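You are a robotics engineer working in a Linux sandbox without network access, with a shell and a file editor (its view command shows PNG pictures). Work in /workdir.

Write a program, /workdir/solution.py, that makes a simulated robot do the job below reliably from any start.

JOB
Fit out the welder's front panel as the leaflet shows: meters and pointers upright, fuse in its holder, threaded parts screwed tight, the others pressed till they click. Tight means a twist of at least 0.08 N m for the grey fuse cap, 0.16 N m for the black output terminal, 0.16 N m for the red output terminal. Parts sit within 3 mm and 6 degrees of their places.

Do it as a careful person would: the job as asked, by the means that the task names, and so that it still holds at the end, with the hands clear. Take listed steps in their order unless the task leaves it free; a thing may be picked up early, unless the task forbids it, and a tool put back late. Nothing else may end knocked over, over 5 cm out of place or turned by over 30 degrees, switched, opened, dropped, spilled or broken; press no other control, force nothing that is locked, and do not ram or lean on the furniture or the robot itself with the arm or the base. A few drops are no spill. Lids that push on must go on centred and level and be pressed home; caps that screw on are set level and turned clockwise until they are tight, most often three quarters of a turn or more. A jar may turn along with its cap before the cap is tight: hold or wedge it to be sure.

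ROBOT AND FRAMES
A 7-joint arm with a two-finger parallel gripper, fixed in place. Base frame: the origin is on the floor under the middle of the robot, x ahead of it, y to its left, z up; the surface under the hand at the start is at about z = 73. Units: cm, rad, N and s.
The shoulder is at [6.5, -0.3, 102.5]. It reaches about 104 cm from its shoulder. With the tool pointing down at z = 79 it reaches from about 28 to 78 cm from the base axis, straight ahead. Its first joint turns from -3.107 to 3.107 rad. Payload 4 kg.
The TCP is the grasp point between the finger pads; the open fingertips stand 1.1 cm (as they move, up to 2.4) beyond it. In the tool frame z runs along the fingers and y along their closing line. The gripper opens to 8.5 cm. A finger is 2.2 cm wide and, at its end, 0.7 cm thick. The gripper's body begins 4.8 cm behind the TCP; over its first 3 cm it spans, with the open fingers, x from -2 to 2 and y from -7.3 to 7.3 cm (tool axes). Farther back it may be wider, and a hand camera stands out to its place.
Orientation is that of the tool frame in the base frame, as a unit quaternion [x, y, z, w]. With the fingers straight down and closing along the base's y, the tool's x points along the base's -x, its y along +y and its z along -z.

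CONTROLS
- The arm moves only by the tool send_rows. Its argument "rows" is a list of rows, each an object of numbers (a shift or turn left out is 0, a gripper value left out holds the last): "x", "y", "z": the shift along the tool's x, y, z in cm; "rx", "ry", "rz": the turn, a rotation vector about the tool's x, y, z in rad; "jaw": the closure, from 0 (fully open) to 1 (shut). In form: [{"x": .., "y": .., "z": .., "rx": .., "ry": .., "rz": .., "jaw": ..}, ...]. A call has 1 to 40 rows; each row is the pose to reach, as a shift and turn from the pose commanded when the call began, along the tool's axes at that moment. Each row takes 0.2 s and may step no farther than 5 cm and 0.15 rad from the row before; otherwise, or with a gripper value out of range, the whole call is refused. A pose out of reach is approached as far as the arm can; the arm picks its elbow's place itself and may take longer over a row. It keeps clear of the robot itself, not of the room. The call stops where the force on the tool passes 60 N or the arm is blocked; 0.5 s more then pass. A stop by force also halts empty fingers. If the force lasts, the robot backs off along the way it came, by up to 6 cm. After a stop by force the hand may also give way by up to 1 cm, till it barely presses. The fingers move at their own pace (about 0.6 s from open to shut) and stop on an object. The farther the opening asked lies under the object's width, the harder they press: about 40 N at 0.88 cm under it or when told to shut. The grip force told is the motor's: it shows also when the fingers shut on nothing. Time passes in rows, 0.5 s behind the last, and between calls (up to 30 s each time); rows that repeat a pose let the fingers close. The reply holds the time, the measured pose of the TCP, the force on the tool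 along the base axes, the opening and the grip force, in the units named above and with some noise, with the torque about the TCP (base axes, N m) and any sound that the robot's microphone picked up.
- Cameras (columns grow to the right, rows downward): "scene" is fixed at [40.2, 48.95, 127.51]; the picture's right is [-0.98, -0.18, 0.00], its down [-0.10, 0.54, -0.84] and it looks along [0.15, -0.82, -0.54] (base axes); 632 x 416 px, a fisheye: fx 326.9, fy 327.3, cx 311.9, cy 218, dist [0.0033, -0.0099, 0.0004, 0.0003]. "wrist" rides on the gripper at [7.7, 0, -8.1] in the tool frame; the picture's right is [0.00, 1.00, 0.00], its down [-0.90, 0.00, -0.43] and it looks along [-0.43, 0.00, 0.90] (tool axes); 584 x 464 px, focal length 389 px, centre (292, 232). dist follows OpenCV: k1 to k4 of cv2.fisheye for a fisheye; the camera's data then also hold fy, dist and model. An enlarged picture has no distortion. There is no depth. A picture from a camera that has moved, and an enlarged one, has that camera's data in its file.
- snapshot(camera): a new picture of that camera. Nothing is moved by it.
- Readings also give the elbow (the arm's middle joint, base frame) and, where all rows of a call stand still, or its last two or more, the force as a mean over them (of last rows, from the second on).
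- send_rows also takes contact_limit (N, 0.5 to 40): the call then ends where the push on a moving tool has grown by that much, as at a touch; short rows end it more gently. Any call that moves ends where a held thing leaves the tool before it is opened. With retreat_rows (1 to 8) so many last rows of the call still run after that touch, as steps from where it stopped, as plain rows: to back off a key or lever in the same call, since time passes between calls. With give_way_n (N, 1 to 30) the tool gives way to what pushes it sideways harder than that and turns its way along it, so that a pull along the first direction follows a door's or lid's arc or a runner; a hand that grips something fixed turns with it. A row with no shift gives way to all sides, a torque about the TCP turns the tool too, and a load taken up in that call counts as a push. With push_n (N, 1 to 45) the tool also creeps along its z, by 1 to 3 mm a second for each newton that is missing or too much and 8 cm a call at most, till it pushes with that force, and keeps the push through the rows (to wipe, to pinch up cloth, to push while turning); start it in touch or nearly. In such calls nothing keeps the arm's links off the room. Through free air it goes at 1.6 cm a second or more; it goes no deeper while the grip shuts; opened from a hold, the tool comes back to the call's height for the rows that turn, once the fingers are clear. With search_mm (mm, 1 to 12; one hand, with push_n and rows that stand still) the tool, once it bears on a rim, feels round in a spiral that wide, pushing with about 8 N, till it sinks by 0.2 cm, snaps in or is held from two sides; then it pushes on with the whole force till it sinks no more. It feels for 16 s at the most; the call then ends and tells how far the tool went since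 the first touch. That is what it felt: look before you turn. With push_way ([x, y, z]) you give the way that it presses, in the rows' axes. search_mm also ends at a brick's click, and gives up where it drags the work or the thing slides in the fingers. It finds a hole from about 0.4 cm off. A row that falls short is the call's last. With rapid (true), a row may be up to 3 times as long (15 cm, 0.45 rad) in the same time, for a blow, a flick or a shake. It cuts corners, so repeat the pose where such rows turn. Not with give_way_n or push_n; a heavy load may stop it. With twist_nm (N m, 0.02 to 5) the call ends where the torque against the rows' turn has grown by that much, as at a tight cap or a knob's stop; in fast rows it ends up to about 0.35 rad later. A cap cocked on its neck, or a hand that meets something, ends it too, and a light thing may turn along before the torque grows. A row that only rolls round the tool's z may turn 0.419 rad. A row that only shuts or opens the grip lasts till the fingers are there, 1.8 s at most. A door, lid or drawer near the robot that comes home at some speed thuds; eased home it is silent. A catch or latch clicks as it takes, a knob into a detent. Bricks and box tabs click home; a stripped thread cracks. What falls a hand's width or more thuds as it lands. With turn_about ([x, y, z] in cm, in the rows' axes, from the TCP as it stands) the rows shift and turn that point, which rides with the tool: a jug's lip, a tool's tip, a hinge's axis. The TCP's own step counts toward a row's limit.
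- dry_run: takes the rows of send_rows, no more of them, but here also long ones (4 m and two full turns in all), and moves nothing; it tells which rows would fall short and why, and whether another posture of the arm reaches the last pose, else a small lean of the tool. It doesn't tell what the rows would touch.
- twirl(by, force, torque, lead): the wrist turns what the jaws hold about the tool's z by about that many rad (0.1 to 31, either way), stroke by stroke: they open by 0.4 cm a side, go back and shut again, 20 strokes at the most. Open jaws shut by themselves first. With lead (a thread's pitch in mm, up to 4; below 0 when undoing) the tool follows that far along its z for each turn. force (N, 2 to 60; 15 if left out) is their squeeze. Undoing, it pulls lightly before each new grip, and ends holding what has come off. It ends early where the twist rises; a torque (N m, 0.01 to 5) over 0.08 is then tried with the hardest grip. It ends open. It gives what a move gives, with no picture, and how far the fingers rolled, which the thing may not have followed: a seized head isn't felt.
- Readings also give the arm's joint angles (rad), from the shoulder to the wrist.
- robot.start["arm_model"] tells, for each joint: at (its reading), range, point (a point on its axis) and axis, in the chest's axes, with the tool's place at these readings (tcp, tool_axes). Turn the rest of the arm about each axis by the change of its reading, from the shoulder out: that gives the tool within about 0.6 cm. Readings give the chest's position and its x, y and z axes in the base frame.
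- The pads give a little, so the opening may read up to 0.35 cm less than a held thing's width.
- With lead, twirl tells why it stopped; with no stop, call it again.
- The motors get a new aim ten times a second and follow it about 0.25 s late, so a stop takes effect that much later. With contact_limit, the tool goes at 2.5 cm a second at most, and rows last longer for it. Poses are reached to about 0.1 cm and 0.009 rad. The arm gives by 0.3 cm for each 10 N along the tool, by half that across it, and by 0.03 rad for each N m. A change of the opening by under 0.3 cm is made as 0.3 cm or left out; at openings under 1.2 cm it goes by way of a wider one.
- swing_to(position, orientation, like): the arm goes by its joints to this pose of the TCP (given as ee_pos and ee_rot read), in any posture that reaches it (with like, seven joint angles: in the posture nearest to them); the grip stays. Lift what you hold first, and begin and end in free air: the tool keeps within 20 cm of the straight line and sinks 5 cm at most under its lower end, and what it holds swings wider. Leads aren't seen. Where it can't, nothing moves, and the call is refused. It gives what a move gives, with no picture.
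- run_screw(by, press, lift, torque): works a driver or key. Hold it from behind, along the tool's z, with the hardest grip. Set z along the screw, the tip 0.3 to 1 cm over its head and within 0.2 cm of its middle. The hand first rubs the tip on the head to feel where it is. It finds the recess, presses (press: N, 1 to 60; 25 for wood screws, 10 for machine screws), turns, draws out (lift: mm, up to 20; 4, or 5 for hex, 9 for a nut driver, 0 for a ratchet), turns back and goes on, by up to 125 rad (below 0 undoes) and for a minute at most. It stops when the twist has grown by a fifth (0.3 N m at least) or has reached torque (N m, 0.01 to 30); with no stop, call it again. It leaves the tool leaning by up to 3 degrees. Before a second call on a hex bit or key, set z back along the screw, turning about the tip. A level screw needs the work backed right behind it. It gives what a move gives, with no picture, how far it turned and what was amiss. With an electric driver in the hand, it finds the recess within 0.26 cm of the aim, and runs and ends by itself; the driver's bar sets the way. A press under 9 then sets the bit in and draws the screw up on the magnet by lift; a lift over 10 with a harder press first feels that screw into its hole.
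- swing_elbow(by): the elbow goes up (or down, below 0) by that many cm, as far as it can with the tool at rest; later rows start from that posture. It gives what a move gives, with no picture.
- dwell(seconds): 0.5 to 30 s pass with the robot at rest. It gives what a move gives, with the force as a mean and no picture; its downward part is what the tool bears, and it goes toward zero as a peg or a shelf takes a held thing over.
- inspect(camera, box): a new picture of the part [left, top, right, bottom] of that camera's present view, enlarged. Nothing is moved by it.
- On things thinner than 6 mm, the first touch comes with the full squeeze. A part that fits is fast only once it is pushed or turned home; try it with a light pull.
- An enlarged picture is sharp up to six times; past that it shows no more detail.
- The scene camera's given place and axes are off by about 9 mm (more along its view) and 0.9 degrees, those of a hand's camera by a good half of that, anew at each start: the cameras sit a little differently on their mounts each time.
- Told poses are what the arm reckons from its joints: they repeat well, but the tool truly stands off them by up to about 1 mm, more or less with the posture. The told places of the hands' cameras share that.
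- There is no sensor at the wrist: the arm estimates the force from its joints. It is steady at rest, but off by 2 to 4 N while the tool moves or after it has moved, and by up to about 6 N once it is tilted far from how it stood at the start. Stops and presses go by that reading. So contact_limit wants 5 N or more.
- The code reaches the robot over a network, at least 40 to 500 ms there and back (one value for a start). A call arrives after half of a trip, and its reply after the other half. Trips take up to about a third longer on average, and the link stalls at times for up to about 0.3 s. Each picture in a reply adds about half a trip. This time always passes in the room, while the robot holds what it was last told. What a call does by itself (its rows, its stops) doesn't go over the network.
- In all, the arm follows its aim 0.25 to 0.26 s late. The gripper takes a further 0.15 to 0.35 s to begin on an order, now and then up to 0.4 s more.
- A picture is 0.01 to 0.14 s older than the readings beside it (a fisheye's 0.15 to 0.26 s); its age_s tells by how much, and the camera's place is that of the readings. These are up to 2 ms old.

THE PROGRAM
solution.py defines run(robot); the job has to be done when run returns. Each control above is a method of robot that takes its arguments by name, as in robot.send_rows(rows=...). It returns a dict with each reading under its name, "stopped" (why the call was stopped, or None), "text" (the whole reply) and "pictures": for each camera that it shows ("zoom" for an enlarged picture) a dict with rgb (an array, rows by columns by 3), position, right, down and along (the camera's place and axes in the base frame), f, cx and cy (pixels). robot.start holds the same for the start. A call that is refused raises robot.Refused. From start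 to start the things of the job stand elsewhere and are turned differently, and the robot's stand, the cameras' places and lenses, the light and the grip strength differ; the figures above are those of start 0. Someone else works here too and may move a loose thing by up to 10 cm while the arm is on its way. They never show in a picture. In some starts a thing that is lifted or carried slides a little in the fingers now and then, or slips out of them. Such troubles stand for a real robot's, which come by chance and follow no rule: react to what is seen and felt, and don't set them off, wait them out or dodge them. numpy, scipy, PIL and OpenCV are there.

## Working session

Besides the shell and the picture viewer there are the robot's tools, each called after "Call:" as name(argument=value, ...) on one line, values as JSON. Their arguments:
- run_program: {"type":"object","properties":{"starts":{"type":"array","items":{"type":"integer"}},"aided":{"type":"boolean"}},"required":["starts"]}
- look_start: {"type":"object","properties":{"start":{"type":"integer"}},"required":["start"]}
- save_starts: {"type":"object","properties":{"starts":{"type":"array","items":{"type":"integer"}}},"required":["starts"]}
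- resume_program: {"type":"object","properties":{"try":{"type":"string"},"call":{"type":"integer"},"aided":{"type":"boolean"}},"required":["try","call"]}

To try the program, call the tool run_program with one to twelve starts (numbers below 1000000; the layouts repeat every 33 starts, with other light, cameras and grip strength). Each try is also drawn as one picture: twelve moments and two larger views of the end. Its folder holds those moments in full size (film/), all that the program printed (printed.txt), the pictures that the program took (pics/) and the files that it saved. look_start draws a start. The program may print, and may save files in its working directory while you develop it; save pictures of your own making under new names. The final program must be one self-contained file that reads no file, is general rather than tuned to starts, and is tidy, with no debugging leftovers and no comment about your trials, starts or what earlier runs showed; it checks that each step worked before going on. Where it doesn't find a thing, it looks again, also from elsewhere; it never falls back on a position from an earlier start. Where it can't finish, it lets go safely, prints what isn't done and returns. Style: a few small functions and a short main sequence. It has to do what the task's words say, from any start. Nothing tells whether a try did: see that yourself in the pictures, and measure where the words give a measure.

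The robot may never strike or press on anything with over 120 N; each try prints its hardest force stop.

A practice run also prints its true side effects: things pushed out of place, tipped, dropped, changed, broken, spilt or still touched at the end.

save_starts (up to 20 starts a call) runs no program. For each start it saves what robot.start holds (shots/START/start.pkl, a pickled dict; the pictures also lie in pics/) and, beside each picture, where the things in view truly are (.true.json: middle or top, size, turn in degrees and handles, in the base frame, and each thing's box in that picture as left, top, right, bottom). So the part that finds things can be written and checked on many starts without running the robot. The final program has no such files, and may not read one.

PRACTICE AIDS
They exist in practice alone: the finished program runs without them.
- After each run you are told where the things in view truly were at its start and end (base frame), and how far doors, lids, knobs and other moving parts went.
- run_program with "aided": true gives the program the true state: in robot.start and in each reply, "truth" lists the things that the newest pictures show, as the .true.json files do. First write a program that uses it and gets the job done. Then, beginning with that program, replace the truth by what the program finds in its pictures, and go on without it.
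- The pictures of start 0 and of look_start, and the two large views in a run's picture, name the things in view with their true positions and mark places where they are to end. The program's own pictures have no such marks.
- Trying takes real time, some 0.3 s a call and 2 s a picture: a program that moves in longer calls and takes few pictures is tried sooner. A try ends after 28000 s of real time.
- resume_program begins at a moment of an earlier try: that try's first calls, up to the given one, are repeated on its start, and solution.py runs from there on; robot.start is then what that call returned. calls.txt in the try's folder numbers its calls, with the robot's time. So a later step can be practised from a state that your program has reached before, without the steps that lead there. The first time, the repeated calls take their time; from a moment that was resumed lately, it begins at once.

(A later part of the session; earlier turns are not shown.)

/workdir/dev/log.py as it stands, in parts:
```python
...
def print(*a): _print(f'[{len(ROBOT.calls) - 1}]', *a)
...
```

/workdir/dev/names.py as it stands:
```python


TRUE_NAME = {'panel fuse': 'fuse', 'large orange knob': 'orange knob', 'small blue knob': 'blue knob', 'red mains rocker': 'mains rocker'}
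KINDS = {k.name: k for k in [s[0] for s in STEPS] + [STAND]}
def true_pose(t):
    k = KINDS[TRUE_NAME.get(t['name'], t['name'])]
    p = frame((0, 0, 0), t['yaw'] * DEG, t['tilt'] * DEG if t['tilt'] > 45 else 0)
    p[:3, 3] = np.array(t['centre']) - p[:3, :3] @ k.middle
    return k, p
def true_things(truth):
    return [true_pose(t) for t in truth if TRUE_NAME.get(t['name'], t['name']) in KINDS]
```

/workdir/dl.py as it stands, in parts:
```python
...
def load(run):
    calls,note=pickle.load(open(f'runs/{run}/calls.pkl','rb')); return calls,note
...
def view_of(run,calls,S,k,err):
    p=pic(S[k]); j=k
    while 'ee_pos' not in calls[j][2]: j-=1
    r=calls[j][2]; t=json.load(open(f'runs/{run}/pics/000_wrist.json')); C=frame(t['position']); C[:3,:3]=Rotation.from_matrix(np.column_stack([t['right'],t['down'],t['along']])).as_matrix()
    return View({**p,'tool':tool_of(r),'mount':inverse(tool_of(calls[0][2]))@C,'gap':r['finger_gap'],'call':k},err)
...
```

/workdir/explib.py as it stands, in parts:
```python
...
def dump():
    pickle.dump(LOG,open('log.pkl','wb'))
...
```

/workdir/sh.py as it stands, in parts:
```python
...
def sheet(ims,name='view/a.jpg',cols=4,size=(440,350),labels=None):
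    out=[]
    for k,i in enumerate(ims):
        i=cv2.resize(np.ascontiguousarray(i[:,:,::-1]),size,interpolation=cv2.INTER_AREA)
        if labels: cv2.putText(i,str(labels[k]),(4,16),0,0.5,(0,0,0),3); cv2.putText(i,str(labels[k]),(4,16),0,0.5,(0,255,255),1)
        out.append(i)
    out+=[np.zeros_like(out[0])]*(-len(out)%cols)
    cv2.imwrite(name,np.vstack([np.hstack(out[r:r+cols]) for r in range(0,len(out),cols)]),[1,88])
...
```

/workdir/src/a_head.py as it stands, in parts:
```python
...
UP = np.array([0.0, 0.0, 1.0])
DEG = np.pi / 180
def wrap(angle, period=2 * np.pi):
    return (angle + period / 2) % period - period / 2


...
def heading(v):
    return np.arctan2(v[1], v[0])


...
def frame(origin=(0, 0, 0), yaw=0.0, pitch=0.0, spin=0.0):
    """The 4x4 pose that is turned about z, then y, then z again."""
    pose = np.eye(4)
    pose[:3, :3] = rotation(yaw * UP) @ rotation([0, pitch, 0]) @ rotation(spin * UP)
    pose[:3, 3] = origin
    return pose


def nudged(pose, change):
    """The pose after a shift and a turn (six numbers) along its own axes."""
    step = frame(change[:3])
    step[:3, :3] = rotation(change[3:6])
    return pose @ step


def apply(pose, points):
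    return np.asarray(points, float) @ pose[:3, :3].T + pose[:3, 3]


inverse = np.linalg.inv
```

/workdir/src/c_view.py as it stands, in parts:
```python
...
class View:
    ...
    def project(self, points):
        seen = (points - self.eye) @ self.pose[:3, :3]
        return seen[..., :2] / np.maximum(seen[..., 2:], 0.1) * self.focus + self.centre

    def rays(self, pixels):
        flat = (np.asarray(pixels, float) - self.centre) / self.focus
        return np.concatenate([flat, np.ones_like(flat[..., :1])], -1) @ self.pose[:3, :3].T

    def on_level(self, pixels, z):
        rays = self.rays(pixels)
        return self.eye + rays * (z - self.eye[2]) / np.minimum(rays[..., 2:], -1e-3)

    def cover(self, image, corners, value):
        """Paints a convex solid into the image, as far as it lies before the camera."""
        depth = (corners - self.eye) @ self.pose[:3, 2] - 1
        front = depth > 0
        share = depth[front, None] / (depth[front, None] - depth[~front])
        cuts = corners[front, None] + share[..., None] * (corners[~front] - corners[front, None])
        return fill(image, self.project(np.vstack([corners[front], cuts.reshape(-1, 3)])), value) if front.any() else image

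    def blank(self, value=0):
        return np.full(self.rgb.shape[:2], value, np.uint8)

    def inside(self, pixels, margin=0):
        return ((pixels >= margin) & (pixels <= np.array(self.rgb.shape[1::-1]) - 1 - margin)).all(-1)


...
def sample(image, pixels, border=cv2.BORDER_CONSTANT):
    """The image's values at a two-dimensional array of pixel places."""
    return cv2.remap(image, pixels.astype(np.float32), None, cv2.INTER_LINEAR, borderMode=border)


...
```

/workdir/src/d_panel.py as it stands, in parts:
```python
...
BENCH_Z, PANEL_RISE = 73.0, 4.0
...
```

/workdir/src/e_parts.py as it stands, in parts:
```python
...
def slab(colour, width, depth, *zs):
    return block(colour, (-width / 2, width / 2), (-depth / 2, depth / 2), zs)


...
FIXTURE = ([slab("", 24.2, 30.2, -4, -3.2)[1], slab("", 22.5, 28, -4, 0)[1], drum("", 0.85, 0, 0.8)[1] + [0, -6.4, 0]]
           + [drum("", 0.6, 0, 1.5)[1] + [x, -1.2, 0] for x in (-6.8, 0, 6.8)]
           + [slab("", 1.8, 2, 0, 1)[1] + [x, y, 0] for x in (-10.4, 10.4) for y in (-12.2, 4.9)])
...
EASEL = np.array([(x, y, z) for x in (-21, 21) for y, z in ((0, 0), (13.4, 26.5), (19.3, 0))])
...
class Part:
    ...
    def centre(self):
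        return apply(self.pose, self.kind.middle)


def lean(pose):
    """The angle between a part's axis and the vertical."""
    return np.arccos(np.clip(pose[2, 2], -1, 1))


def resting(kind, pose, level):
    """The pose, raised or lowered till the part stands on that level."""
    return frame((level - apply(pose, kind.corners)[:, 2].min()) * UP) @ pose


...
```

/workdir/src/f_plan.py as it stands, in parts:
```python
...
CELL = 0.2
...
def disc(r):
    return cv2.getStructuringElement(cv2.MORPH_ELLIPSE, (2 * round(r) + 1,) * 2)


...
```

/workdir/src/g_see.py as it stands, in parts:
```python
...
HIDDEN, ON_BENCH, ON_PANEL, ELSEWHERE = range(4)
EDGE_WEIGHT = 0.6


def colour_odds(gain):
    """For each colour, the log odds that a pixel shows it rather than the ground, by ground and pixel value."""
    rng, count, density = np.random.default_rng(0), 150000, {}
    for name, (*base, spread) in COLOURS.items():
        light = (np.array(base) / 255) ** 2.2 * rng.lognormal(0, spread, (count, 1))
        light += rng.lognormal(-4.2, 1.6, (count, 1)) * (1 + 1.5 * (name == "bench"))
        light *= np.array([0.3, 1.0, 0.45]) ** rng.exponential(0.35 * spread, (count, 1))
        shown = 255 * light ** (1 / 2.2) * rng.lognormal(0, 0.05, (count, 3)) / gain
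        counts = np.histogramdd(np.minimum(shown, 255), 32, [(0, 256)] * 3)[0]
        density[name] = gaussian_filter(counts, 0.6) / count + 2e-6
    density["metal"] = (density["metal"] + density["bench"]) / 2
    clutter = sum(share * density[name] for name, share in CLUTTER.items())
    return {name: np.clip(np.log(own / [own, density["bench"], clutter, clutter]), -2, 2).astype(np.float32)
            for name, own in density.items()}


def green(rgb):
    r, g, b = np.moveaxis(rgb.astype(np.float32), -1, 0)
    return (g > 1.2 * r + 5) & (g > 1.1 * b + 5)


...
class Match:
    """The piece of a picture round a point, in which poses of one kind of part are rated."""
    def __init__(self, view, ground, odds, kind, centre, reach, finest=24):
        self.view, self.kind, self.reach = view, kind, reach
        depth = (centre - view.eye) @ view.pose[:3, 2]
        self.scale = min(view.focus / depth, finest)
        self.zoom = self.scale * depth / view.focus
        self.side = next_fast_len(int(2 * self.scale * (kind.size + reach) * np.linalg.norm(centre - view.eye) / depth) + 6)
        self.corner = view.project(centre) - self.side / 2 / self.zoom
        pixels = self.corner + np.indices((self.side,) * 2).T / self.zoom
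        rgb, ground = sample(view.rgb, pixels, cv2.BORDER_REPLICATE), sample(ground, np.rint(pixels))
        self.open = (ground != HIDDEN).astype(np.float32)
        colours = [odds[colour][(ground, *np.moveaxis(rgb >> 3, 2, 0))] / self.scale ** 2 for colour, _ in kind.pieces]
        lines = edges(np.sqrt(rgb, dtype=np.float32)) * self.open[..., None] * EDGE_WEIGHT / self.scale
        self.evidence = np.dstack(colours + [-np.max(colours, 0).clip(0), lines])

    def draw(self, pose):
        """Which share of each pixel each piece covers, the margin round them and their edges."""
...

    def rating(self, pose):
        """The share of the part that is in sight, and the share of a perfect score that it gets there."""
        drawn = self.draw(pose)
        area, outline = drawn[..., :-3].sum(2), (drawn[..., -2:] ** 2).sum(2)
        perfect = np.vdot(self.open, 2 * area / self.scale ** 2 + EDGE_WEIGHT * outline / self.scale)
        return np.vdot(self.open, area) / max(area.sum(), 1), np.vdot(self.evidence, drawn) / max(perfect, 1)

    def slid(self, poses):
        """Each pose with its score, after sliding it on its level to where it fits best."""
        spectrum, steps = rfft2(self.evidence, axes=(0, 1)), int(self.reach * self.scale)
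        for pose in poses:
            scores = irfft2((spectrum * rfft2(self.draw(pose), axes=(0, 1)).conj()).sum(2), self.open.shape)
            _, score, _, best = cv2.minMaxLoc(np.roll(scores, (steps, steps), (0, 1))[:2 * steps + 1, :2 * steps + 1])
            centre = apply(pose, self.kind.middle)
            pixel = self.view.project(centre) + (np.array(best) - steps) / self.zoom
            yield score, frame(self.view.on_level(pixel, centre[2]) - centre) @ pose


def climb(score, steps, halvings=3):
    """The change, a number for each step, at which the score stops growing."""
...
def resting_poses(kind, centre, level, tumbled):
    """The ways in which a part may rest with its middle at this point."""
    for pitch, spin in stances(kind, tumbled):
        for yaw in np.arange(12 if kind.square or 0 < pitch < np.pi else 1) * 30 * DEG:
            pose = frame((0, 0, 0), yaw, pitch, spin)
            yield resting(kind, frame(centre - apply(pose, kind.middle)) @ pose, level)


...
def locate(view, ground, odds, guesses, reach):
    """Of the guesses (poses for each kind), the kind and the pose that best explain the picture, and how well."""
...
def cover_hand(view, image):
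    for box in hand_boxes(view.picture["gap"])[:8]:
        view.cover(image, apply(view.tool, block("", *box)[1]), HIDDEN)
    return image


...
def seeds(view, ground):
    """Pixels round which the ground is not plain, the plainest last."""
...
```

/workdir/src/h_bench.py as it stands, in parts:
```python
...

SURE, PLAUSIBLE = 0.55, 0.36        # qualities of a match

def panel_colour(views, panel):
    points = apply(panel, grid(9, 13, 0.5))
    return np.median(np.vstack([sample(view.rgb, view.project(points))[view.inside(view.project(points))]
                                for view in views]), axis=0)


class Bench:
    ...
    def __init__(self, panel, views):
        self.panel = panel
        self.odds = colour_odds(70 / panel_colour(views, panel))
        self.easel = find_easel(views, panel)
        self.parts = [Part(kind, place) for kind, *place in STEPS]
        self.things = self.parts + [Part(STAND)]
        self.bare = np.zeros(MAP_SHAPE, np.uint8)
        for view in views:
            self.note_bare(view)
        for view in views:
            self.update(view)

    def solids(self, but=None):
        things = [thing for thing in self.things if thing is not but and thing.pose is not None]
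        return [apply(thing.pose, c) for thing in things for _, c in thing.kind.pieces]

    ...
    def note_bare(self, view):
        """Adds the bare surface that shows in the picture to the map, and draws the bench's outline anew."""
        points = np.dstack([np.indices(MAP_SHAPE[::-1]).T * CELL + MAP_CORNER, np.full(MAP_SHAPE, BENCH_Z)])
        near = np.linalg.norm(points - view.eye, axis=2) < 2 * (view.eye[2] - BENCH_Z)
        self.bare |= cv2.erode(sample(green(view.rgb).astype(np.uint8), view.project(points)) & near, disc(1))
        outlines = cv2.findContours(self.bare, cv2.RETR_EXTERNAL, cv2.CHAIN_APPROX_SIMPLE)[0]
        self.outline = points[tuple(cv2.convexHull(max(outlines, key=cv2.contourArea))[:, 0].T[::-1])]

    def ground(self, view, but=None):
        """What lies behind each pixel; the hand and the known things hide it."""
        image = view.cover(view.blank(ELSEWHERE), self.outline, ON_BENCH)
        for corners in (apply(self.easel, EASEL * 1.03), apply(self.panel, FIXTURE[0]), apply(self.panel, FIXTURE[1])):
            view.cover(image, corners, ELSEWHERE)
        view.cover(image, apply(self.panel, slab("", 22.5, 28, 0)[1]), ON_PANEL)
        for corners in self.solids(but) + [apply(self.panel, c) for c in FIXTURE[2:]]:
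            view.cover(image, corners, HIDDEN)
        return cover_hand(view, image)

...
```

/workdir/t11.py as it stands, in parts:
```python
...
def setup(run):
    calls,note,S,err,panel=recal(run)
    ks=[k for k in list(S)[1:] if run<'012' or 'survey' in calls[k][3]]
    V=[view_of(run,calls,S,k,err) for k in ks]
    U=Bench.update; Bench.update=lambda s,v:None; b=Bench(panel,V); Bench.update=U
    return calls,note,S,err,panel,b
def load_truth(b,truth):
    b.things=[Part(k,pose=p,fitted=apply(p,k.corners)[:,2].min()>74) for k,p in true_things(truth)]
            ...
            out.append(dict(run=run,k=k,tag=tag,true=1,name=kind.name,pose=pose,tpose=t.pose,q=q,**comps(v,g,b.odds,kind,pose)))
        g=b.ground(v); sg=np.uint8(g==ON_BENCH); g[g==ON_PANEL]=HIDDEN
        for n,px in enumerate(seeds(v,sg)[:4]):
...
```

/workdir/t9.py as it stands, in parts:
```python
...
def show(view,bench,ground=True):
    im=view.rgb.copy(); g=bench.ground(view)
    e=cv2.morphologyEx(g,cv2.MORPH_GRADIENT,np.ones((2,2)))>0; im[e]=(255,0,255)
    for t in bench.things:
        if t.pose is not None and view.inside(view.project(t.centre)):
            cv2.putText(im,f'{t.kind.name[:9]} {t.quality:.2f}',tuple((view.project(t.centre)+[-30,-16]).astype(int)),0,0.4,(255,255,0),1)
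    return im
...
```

View /workdir/view/a.jpg

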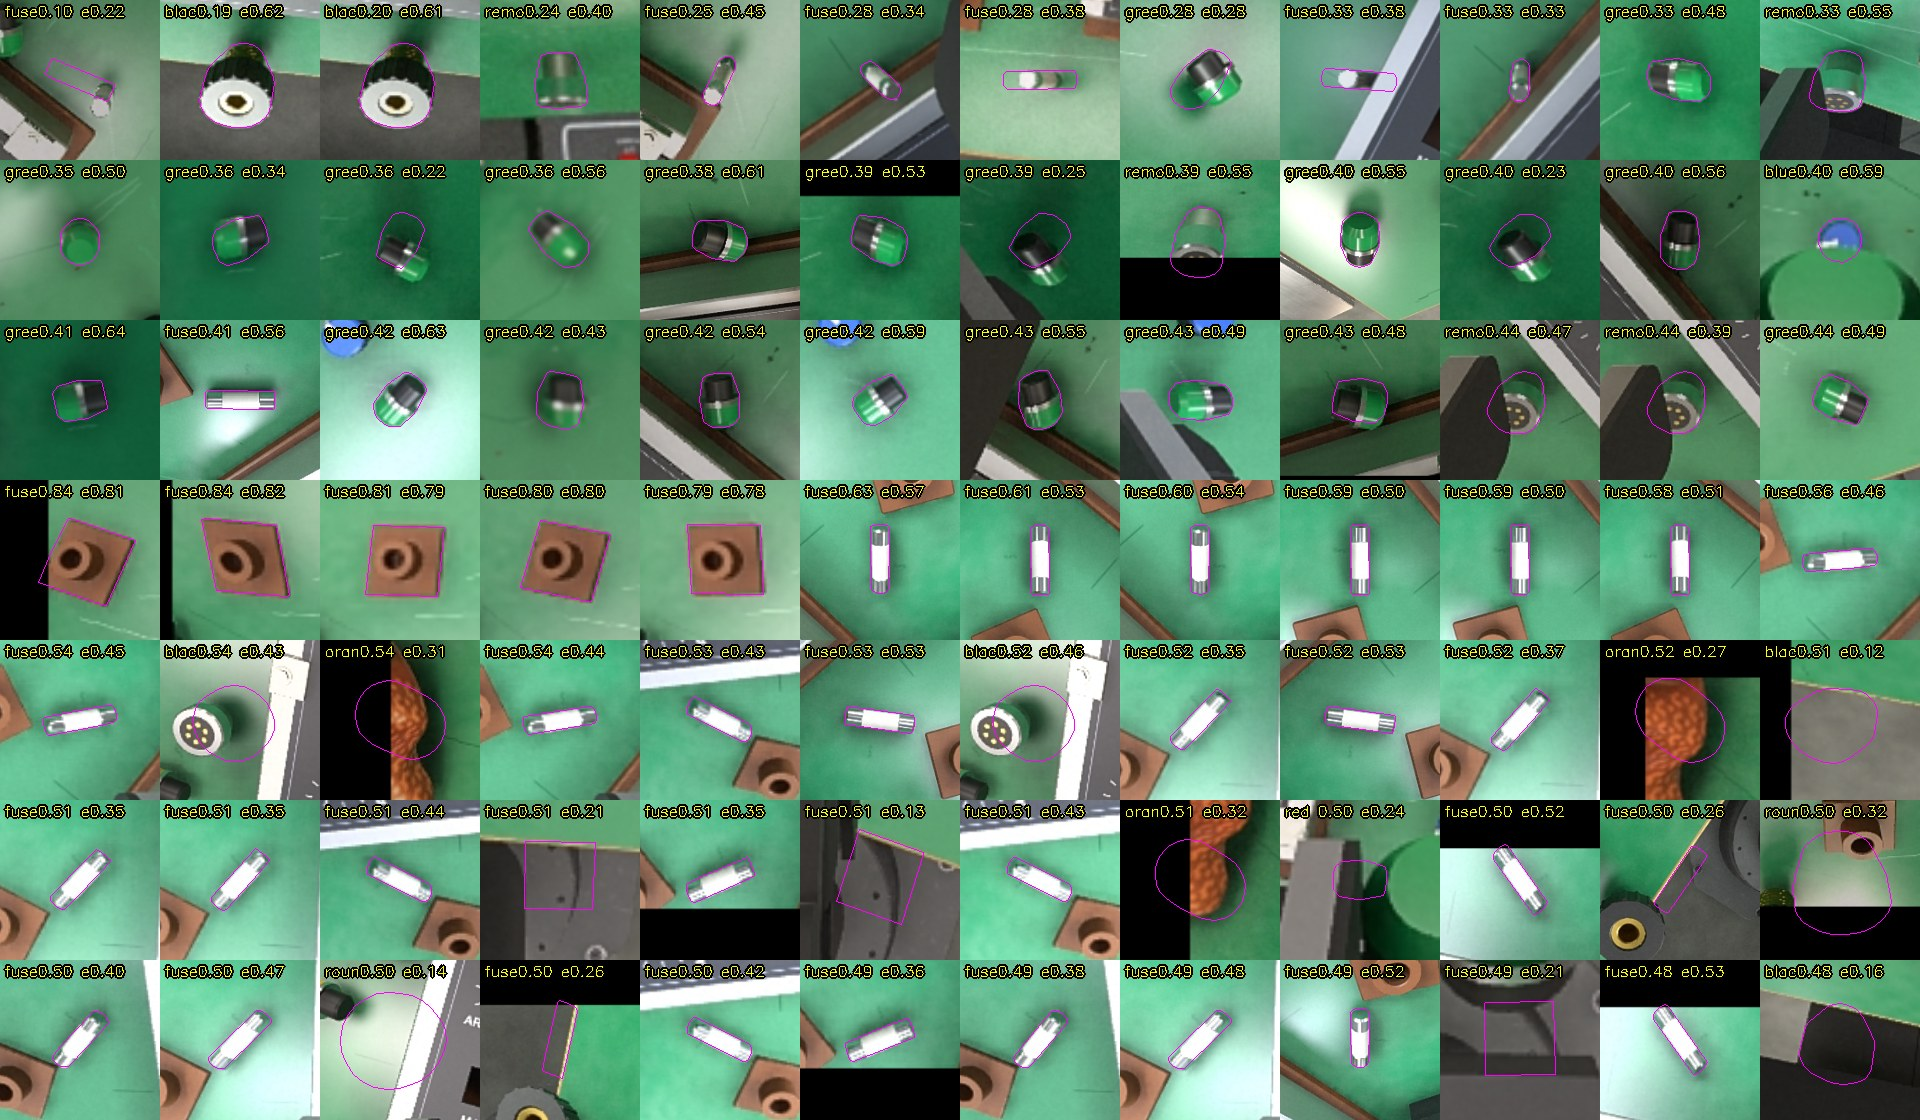

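```bash
cd /workdir
python - <<'E'
s=open('src/g_see.py').read()
s=s.replace('''def colour_odds(gain):
    """For each colour, the log odds that a pixel shows it rather than the ground, by ground and pixel value."""
''','''def histogram(colours):
    return gaussian_filter(np.histogramdd(np.minimum(colours, 255), 32, [(0, 256)] * 3)[0], 0.6) / len(colours) + 2e-6


def colour_odds(gain, bench_pixels):
    """For each colour, the log odds that a pixel shows it rather than the ground, by ground and pixel value."""
''')
s=s.replace('''        shown = 255 * light ** (1 / 2.2) * rng.lognormal(0, 0.05, (count, 3)) / gain
        counts = np.histogramdd(np.minimum(shown, 255), 32, [(0, 256)] * 3)[0]
        density[name] = gaussian_filter(counts, 0.6) / count + 2e-6
''','''        density[name] = histogram(255 * light ** (1 / 2.2) * rng.lognormal(0, 0.05, (count, 3)) / gain)
    shaded = bench_pixels * rng.uniform(0.6, 1.15, (len(bench_pixels), 1))
    density["bench"] = (density["bench"] + histogram(shaded)) / 2
''')
s=s.replace('''    density["metal"] = (density["metal"] + density["bench"]) / 2
''','''    for name in ("metal", "green"):
        density[name] = (density[name] + density["bench"]) / 2
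''')
s=s.replace("EDGE_WEIGHT = 0.6","EDGE_WEIGHT = 1.2")
a=s.index('    def rating'); b=s.index('    def slid')
s=s[:a]+'''    def rating(self, pose):
        """The share of the part that is in sight, and how well its edges and colours agree there (1 at best)."""
        drawn = self.draw(pose)
        area, outline, gains = drawn[..., :-3].sum(2), (drawn[..., -2:] ** 2).sum(2), (self.evidence * drawn).sum((0, 1))
        colours = gains[:-2].sum() * self.scale ** 2 / (2 * np.vdot(self.open, area) + 1)
        lines = gains[-2:].sum() * self.scale / (EDGE_WEIGHT * np.vdot(self.open, outline) + 1)
        return np.vdot(self.open, area) / (area.sum() + 1), 0.75 * lines + 0.25 * colours

'''+s[b:]
open('src/g_see.py','w').write(s)
s=open('src/h_bench.py').read()
s=s.replace('''colour_odds(70 / panel_colour(views, panel))''','''colour_odds(70 / panel_colour(views, panel), np.vstack([view.rgb[green(view.rgb)][::7] for view in views]))''')
s=s.replace('''        self.bare |= cv2.erode(sample(green(view.rgb).astype(np.uint8), view.project(points)) & near, disc(1))
''','''        bare = cover_hand(view, green(view.rgb).astype(np.uint8))
        for corners in self.solids():
            view.cover(bare, corners, 0)
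        self.bare |= cv2.morphologyEx(sample(bare, view.project(points)) & near, cv2.MORPH_OPEN, disc(1 / CELL))
''')
open('src/h_bench.py','w').write(s)
E
cat > t14.py <<'E'
from t11 import *
import dl
HARD=('fuse','green pilot light','remote receptacle')
def cases():
    if os.path.exists('cases.pkl'): return pickle.load(open('cases.pkl','rb'))
    return [(d['run'],d['k'],d['name'],d['tpose']) for f in ('q1','q2','q3') for d in pickle.load(open(f+'.pkl','rb')) if d['true'] and d['name'] in HARD]
B={}
def bench_of(run):
    if run not in B: B[run]=setup(run)
    return B[run]
def test():
    res=[]
    for run,k,name,tp in cases():
        calls,note,S,err,panel,b=bench_of(run); v=view_of(run,calls,S,k,err); load_truth(b,calls[k][2]['truth'])
        t=min((t for t in b.things if t.kind.name==name),key=lambda t:np.linalg.norm(t.pose-tp))
        g=b.ground(v,t); g[g==ON_PANEL]=HIDDEN
        kind,pose,q=locate(v,g,b.odds,{t.kind:list(resting_poses(t.kind,t.centre+[.3,-.2,0],73,False))},0.6)
        d=np.linalg.norm(apply(pose,kind.middle)-t.centre); ang=np.arccos(np.clip(pose[:3,2]@tp[:3,2],-1,1))/DEG
        if name=='fuse' and lean(tp)>1: ang=abs(lean(pose)-lean(tp))/DEG
        res.append(dict(run=run,k=k,name=name,pose=pose,q=q,d=d,ang=ang,ok=d<0.45 and ang<15))
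    for n in HARD:
        r=[x for x in res if x['name']==n]; ok=[x for x in r if x['ok']]
        print(n,len(ok),'/',len(r),'q ok',np.percentile([x['q'] for x in ok],[0,5,25,50]).round(2),'q bad',[round(float(x['q']),2) for x in r if not x['ok']],'d',np.median([x['d'] for x in ok]).round(2),'ang90',np.percentile([x['ang'] for x in ok],90).round(1))
    return res
if __name__=='__main__':
    for w in map(float,sys.argv[1:]):
        dl.EDGE_WEIGHT=w; print('w',w); res=test()
    pickle.dump(res,open('hard.pkl','wb'))
E
export OMP_NUM_THREADS=1 OPENBLAS_NUM_THREADS=1; python t14.py 0.6 2.0 > a.log & python t14.py 1.2 3.0 > b.log; wait; cat a.log b.log
```

```text
w 0.6
fuse 63 / 68 q ok [0.31 0.42 0.51 0.55] q bad [0.21, 0.17, 0.35, 0.18, 0.44] d 0.08 ang90 0.0
green pilot light 44 / 44 q ok [0.39 0.41 0.48 0.52] q bad [] d 0.08 ang90 1.0
remote receptacle 63 / 63 q ok [0.26 0.45 0.57 0.67] q bad [] d 0.07 ang90 0.0
w 2.0
fuse 66 / 68 q ok [0.31 0.42 0.5  0.55] q bad [0.19, 0.44] d 0.08 ang90 0.0
green pilot light 43 / 44 q ok [0.39 0.41 0.48 0.53] q bad [0.45] d 0.09 ang90 1.8
remote receptacle 63 / 63 q ok [0.26 0.45 0.57 0.67] q bad [] d 0.07 ang90 0.0
w 1.2
fuse 66 / 68 q ok [0.31 0.42 0.5  0.55] q bad [0.19, 0.44] d 0.08 ang90 0.0
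green pilot light 43 / 44 q ok [0.39 0.41 0.48 0.52] q bad [0.45] d 0.09 ang90 1.0
remote receptacle 63 / 63 q ok [0.26 0.45 0.57 0.67] q bad [] d 0.07 ang90 0.0
w 3.0
fuse 64 / 68 q ok [0.34 0.42 0.51 0.55] q bad [0.2, 0.18, 0.44, 0.36] d 0.08 ang90 0.0
green pilot light 43 / 44 q ok [0.38 0.41 0.48 0.53] q bad [0.45] d 0.09 ang90 2.0
remote receptacle 63 / 63 q ok [0.27 0.45 0.57 0.67] q bad [] d 0.07 ang90 0.0
```

```bash
cd /workdir && python - <<'E'
s=open('src/h_bench.py').read()
a=s.index('    def ground(')
s=s[:a]+'''    def ground(self, view, level, but=None):
        """What lies behind each pixel, for a part on that level; the hand and the known things hide it."""
        image = view.cover(view.blank(ELSEWHERE), self.outline, ON_BENCH)
        for corners in (apply(self.easel, EASEL * 1.03), apply(self.panel, FIXTURE[0]), apply(self.panel, FIXTURE[1])):
            view.cover(image, corners, ELSEWHERE)
        view.cover(image, apply(self.panel, slab("", 22.5, 28, 0)[1]), ON_PANEL if level > BENCH_Z + 1 else HIDDEN)
        for corners in self.solids(but):
            view.cover(image, corners, HIDDEN)
        return cover_hand(view, image)

    def follow(self, view, thing):
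        """Brings a thing's pose up to date if it should show in the picture; forgets it if it is not there."""
        kind, centre, level = thing.kind, thing.centre, apply(thing.pose, thing.kind.corners)[:, 2].min()
        if not (view.inside(view.project(centre), 5) and 5 < view.depth(centre) < 60):
            return
        level = BENCH_Z if level < BENCH_Z + 1.5 else level
        ground = self.ground(view, level, thing)
        if Match(view, ground, self.odds, kind, centre, 0.5, finest=8).rating(thing.pose)[0] < 0.7:
            return
        for tumbled in (False, True):
            poses = [resting(kind, thing.pose, level), *resting_poses(kind, centre, level, tumbled)]
            _, pose, thing.quality = locate(view, ground, self.odds, {kind: poses}, 0.4)
            if thing.quality > SURE:
                break
        thing.pose, thing.last = pose if thing.quality > FAINT else None, centre

    def discover(self, view, level, things):
        """Looks for these things where the picture shows something on that level that is not accounted for."""
        ground, surface = self.ground(view, level), ON_BENCH if level == BENCH_Z else ON_PANEL
        for pixel in seeds(view, np.uint8(ground == surface))[:24]:
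            centre = view.on_level(pixel, level + 1.5)
            if ground[pixel[1], pixel[0]] != surface or view.depth(centre) > 70:
                continue
            guesses = {thing.kind: list(resting_poses(thing.kind, centre, level, thing.lost))
                       for thing in sorted(things, key=lambda t: t.lost)}
            kind, pose, quality = locate(view, ground, self.odds, guesses, 0.6)
            thing = min((t for t in things if t.kind is kind),
                        key=lambda t: 0 if t.pose is None else np.linalg.norm(t.pose[:3, 3] - pose[:3, 3]))
            if quality > (PLAUSIBLE if thing.pose is None else min(thing.quality + 0.05, SURE + 0.1)):
                thing.pose, thing.quality = pose, quality
                ground = self.ground(view, level)

    def update(self, view):
        self.note_bare(view)
        loose = [thing for thing in self.things if not thing.fitted]
        for thing in loose:
            if thing.pose is not None:
                self.follow(view, thing)
        self.discover(view, BENCH_Z, loose)

    def see_held(self, view, part, hold):
        """How the part sits in the tool now: it may have slid down, swung or turned since it was taken."""
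        kind, before = part.kind, view.tool @ hold
        pinch, across = apply(before, kind.hold * UP), view.tool[:3, 1]
        match = Match(view, self.ground(view, self.panel[2, 3], part), self.odds, kind, apply(before, kind.middle), 1.5)

        def moved(sunk, aside, sideways, swung, spin):
            step = frame(pinch - sunk * UP + aside * np.cross(across, UP) + sideways * across)
            return nudged(step, np.r_[0, 0, 0, swung * across]) @ frame(-pinch) @ before @ frame(spin=spin)

        def score(change):
            return match.score(moved(*change)) - ((change / [1.5, 0.12, 0.2, 0.15, 0.5]) ** 2).sum()

        first = max(np.outer(np.arange(-0.3, 1.6, 0.1), [1, 0, 0, 0, 0]), key=score)
        change = first + climb(lambda c: score(first + c), [0.08, 0.06, 0.06, 0.06, 0.08 * (kind.period > 0)])
        print('held', kind.name, change.round(2), np.round(match.rating(moved(*change)), 2))
        return inverse(view.tool) @ moved(*change * [1, 1, 0, 1, 1])
'''
s=s.replace("SURE, PLAUSIBLE = 0.55, 0.36        # qualities of a match","SURE, PLAUSIBLE, FAINT = 0.5, 0.42, 0.3     # qualities of a match")
open('src/h_bench.py','w').write(s)
s=open('src/e_parts.py').read()
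s=s.replace('''        return apply(self.pose, self.kind.middle)
''','''        return apply(self.pose, self.kind.middle)

    @property
    def lost(self):
        return self.pose is None and self.last is not None
''')
open('src/e_parts.py','w').write(s)
s=open('src/c_view.py').read()
s=s.replace('''    def rays(self''','''    def depth(self, points):
        return (points - self.eye) @ self.pose[:3, 2]

    def rays(self''')
s=s.replace("depth = (corners - self.eye) @ self.pose[:3, 2] - 1","depth = self.depth(corners) - 1")
open('src/c_view.py','w').write(s)
s=open('src/g_see.py').read()
s=s.replace("depth = (centre - view.eye) @ view.pose[:3, 2]","depth = view.depth(centre)")
s=s.replace('''    ground = np.where((ground == ON_PANEL) & (level < BENCH_Z + 1), HIDDEN, ground).astype(np.uint8)
''','')
open('src/g_see.py','w').write(s)
E
sed -i 's/g=bench.ground(view)/g=bench.ground(view,73)/' t9.py
sed -i 's/b.ground(v,t); g\[g==ON_PANEL\]=HIDDEN/b.ground(v,73,t)/; s/g=b.ground(v); sg/g=b.ground(v,73); sg/' t11.py t14.py
cat > t15.py <<'E'
from t11 import *
ims=[];lab=[]
for run in sys.argv[1:]:
    calls,note,S,err,panel,b=setup(run)
    for name,k,(kn,hold,new) in [m for m in note if m[0]=='see_held']:
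        v=view_of(run,calls,S,k,err); load_truth(b,calls[k][2]['truth'])
        c=[t for t in b.things if t.kind.name==kn]
        if not c: continue
        part=min(c,key=lambda t:np.linalg.norm(t.pose[:3,3]-v.tool[:3,3]))
        print(run[4:],k,end=' '); t=time.time()
        h=b.see_held(v,part,hold); est=v.tool@h; kind=part.kind
        d=v.tool[:3,:3].T@(apply(est,kind.middle)-part.centre)
        print('        err',d.round(2),'lean',round(lean(est)/DEG,1),'true',round([x['tilt'] for x in calls[k][2]['truth'] if np.allclose(x['centre'],part.centre,atol=.01)][0]),'spin',round(wrap(heading(est[:3,1])-heading(part.pose[:3,1]))/DEG,1) if kind.period else '',round(time.time()-t,1))
        m=Match(v,b.ground(v,77,part),b.odds,kind,apply(est,kind.middle),0.5,finest=100)
        im=sample(v.rgb,m.corner+np.indices((m.side,)*2).T/m.zoom); im=(255*(im/255)**0.7).astype(np.uint8); im[m.open==0]//=2; im=cv2.resize(im,(200,200))
        e=cv2.resize(np.linalg.norm(m.draw(est)[...,-2:],axis=2),(200,200))>0.85; im[e]=(255,0,255); ims.append(im); lab.append(f'{run[9:]} {k}')
sheet(ims,labels=lab,cols=9,size=(200,200))
E
python t15.py 013_start11 013_start3 | paste - - | cut -c1-170
```

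```text
start11 42 held fuse [ 0.21  0.   -0.03  0.04  0.  ] [0.97 0.36]	        err [ 0.   -0.    0.31] lean 2.0 true 1 spin  0.4
start11 57 held grey fuse cap [ 0.17  0.01 -0.02  0.    0.  ] [0.86 0.25]	        err [0.02 0.03 0.18] lean 0.4 true 0 spin  0.3
start11 74 held black output terminal [ 0.09  0.01 -0.02 -0.01  0.  ] [0.9  0.68]	        err [ 0.04 -0.06  0.1 ] lean 0.4 true 0 spin  0.4
start11 92 held red output terminal [ 0.13  0.02 -0.03 -0.04  0.  ] [0.97 0.76]	        err [ 0.04 -0.04  0.07] lean 2.3 true 0 spin  0.5
start11 110 held square ammeter [ 0.06  0.09 -0.01 -0.03  0.01] [0.97 0.61]	        err [-0.08 -0.04  0.11] lean 1.7 true 0 spin 0.1 1.1
start11 125 held round voltmeter [ 0.08 -0.01 -0.02  0.02 -0.01] [0.97 0.79]	        err [ 0.01 -0.09  0.06] lean 1.3 true 0 spin -0.6 0.9
start11 138 held round voltmeter [ 0.1   0.02 -0.02  0.02  0.  ] [0.98 0.68]	        err [-0.06 -0.    0.07] lean 1.0 true 0 spin 0.1 0.5
start11 153 held green pilot light [ 0.06 -0.01  0.    0.02  0.  ] [0.99 0.5 ]	        err [-0.07 -0.13  0.03] lean 0.7 true 0 spin  0.3
start11 166 held green pilot light [ 0.13  0.06 -0.02 -0.06  0.  ] [0.94 0.54]	        err [-0.21 -0.03  0.26] lean 3.6 true 0 spin  0.4
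start11 181 held yellow pilot light [-0.36  0.   -0.01  0.06  0.  ] [0.98 0.7 ]	        err [ 0.13 -0.16 -0.14] lean 3.3 true 0 spin  0.3
start11 194 held yellow pilot light [ 0.19  0.02 -0.02 -0.06  0.  ] [0.95 0.57]	        err [-0.05 -0.06  0.16] lean 3.5 true 0 spin  0.2
start11 209 held red pilot light [-0.28  0.   -0.04  0.02  0.  ] [0.96 0.66]	        err [ 0.13 -0.09 -0.21] lean 0.8 true 1 spin  0.4
start11 222 held red pilot light [ 0.26  0.06 -0.03 -0.06  0.  ] [0.96 0.58]	        err [-0.08 -0.12  0.32] lean 3.7 true 0 spin  0.2
start11 237 held remote receptacle [ 0.1   0.03 -0.02 -0.02  0.  ] [0.52 0.33]	        err [ 0.07 -0.11  0.06] lean 1.6 true 0 spin  0.2
start11 252 held mains rocker [ 0.18  0.02  0.   -0.02  0.02] [0.69 0.72]	        err [-0.01 -0.11  0.25] lean 1.1 true 0 spin 0.6 0.3
start11 260 held mains rocker [ 0.29  0.02 -0.01 -0.04  0.  ] [0.69 0.7 ]	        err [-0.11 -0.03  0.25] lean 2.3 true 0 spin -0.0 0.3
start11 268 held mains rocker [ 0.16  0.03  0.   -0.02  0.  ] [0.68 0.7 ]	        err [-0.05 -0.01  0.19] lean 1.0 true 0 spin 0.0 0.3
start11 277 held mains rocker [ 0.2   0.03 -0.03 -0.03 -0.02] [0.98 0.74]	        err [-0.02 -0.05  0.2 ] lean 1.7 true 0 spin -0.8 0.3
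start11 290 held mains rocker [0.2  0.03 0.   0.   0.  ] [0.68 0.71]	        err [-0.02 -0.1   0.12] lean 0.1 true 0 spin 0.9 0.2
start11 298 held mains rocker [ 0.15  0.02  0.   -0.04  0.01] [0.66 0.72]	        err [-0.1  -0.08  0.28] lean 2.3 true 0 spin -0.1 0.3
start11 301 held mains rocker [ 0.28  0.08 -0.04 -0.04 -0.02] [0.98 0.78]	        err [-0.11  0.06  0.26] lean 2.2 true 0 spin -0.7 0.3
start11 314 held mains rocker [ 0.12  0.02  0.01 -0.01  0.01] [0.68 0.7 ]	        err [-0.02 -0.12  0.09] lean 0.4 true 0 spin 1.3 0.3
start11 322 held mains rocker [ 0.16  0.06  0.   -0.02  0.  ] [0.66 0.72]	        err [-0.06 -0.07  0.14] lean 1.0 true 0 spin -0.5 0.3
start11 330 held mains rocker [ 0.08  0.02  0.   -0.04  0.  ] [0.67 0.69]	        err [-0.05  0.    0.16] lean 2.5 true 1 spin -0.1 0.3
start11 339 held mains rocker [ 0.18  0.02 -0.03 -0.03 -0.02] [0.98 0.75]	        err [-0.11 -0.    0.2 ] lean 1.7 true 1 spin -1.5 0.3
start11 352 held mains rocker [ 0.19  0.04  0.01 -0.04  0.  ] [0.68 0.69]	        err [-0.04 -0.04  0.19] lean 2.2 true 1 spin 0.6 0.4
start11 367 held blue knob [ 0.2   0.02 -0.03  0.    0.  ] [0.97 0.73]	        err [-0.1  -0.05  0.24] lean 0.3 true 0 spin -0.2 0.2
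start11 382 held orange knob [ 0.08  0.09 -0.01  0.    0.01] [0.79 0.71]	        err [-0.02 -0.01  0.04] lean 0.2 true 1 spin 0.5 0.4
start11 397 held blue knob [ 0.1   0.04  0.01 -0.03  0.04] [0.65 0.72]	        err [ 0.04 -0.05  0.08] lean 1.9 true 0 spin 1.8 0.2
start3 42 held fuse [0.1  0.   0.03 0.02 0.  ] [0.95 0.36]	        err [-0.   -0.1   0.18] lean 1.1 true 1 spin  0.2
start3 57 held grey fuse cap [0.1  0.01 0.02 0.   0.  ] [0.86 0.28]	        err [-0.04  0.03  0.19] lean 0.5 true 0 spin  0.3
start3 74 held black output terminal [ 0.21  0.03  0.02 -0.04  0.  ] [0.95 0.65]	        err [ 0.16  0.24 -2.95] lean 2.1 true 19 spin  0.6
start3 86 held black output terminal [ 0.88  0.   -0.01  0.01  0.  ] [1.   0.21]	        err [-0.46  0.18  0.67] lean 0.3 true 87 spin  0.5
start3 107 held black output terminal [-0.31  0.02 -0.02 -0.01  0.  ] [0.7  0.12]	        err [-0.45 -0.24 -0.49] lean 0.6 true 69 spin  0.5
start3 120 held black output terminal [ 0.   -0.01  0.04  0.02  0.  ] [0.87 0.17]	        err [-0.11 -0.13 -0.11] lean 0.9 true 74 spin  0.5
start3 133 held black output terminal [ 0.16 -0.04  0.   -0.02  0.  ] [0.99 0.18]	        err [0.18 0.27 0.08] lean 0.9 true 104 spin  0.5
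start3 148 held black output terminal [ 0.37 -0.02 -0.1  -0.08  0.  ] [0.95 0.18]	        err [ 0.03 -0.19  0.22] lean 4.7 true 124 spin  0.7
start3 163 held black output terminal [-0.12  0.    0.02  0.08  0.  ] [0.93 0.36]	        err [ 0.07 -0.05 -0.13] lean 4.5 true 126 spin  0.6
```

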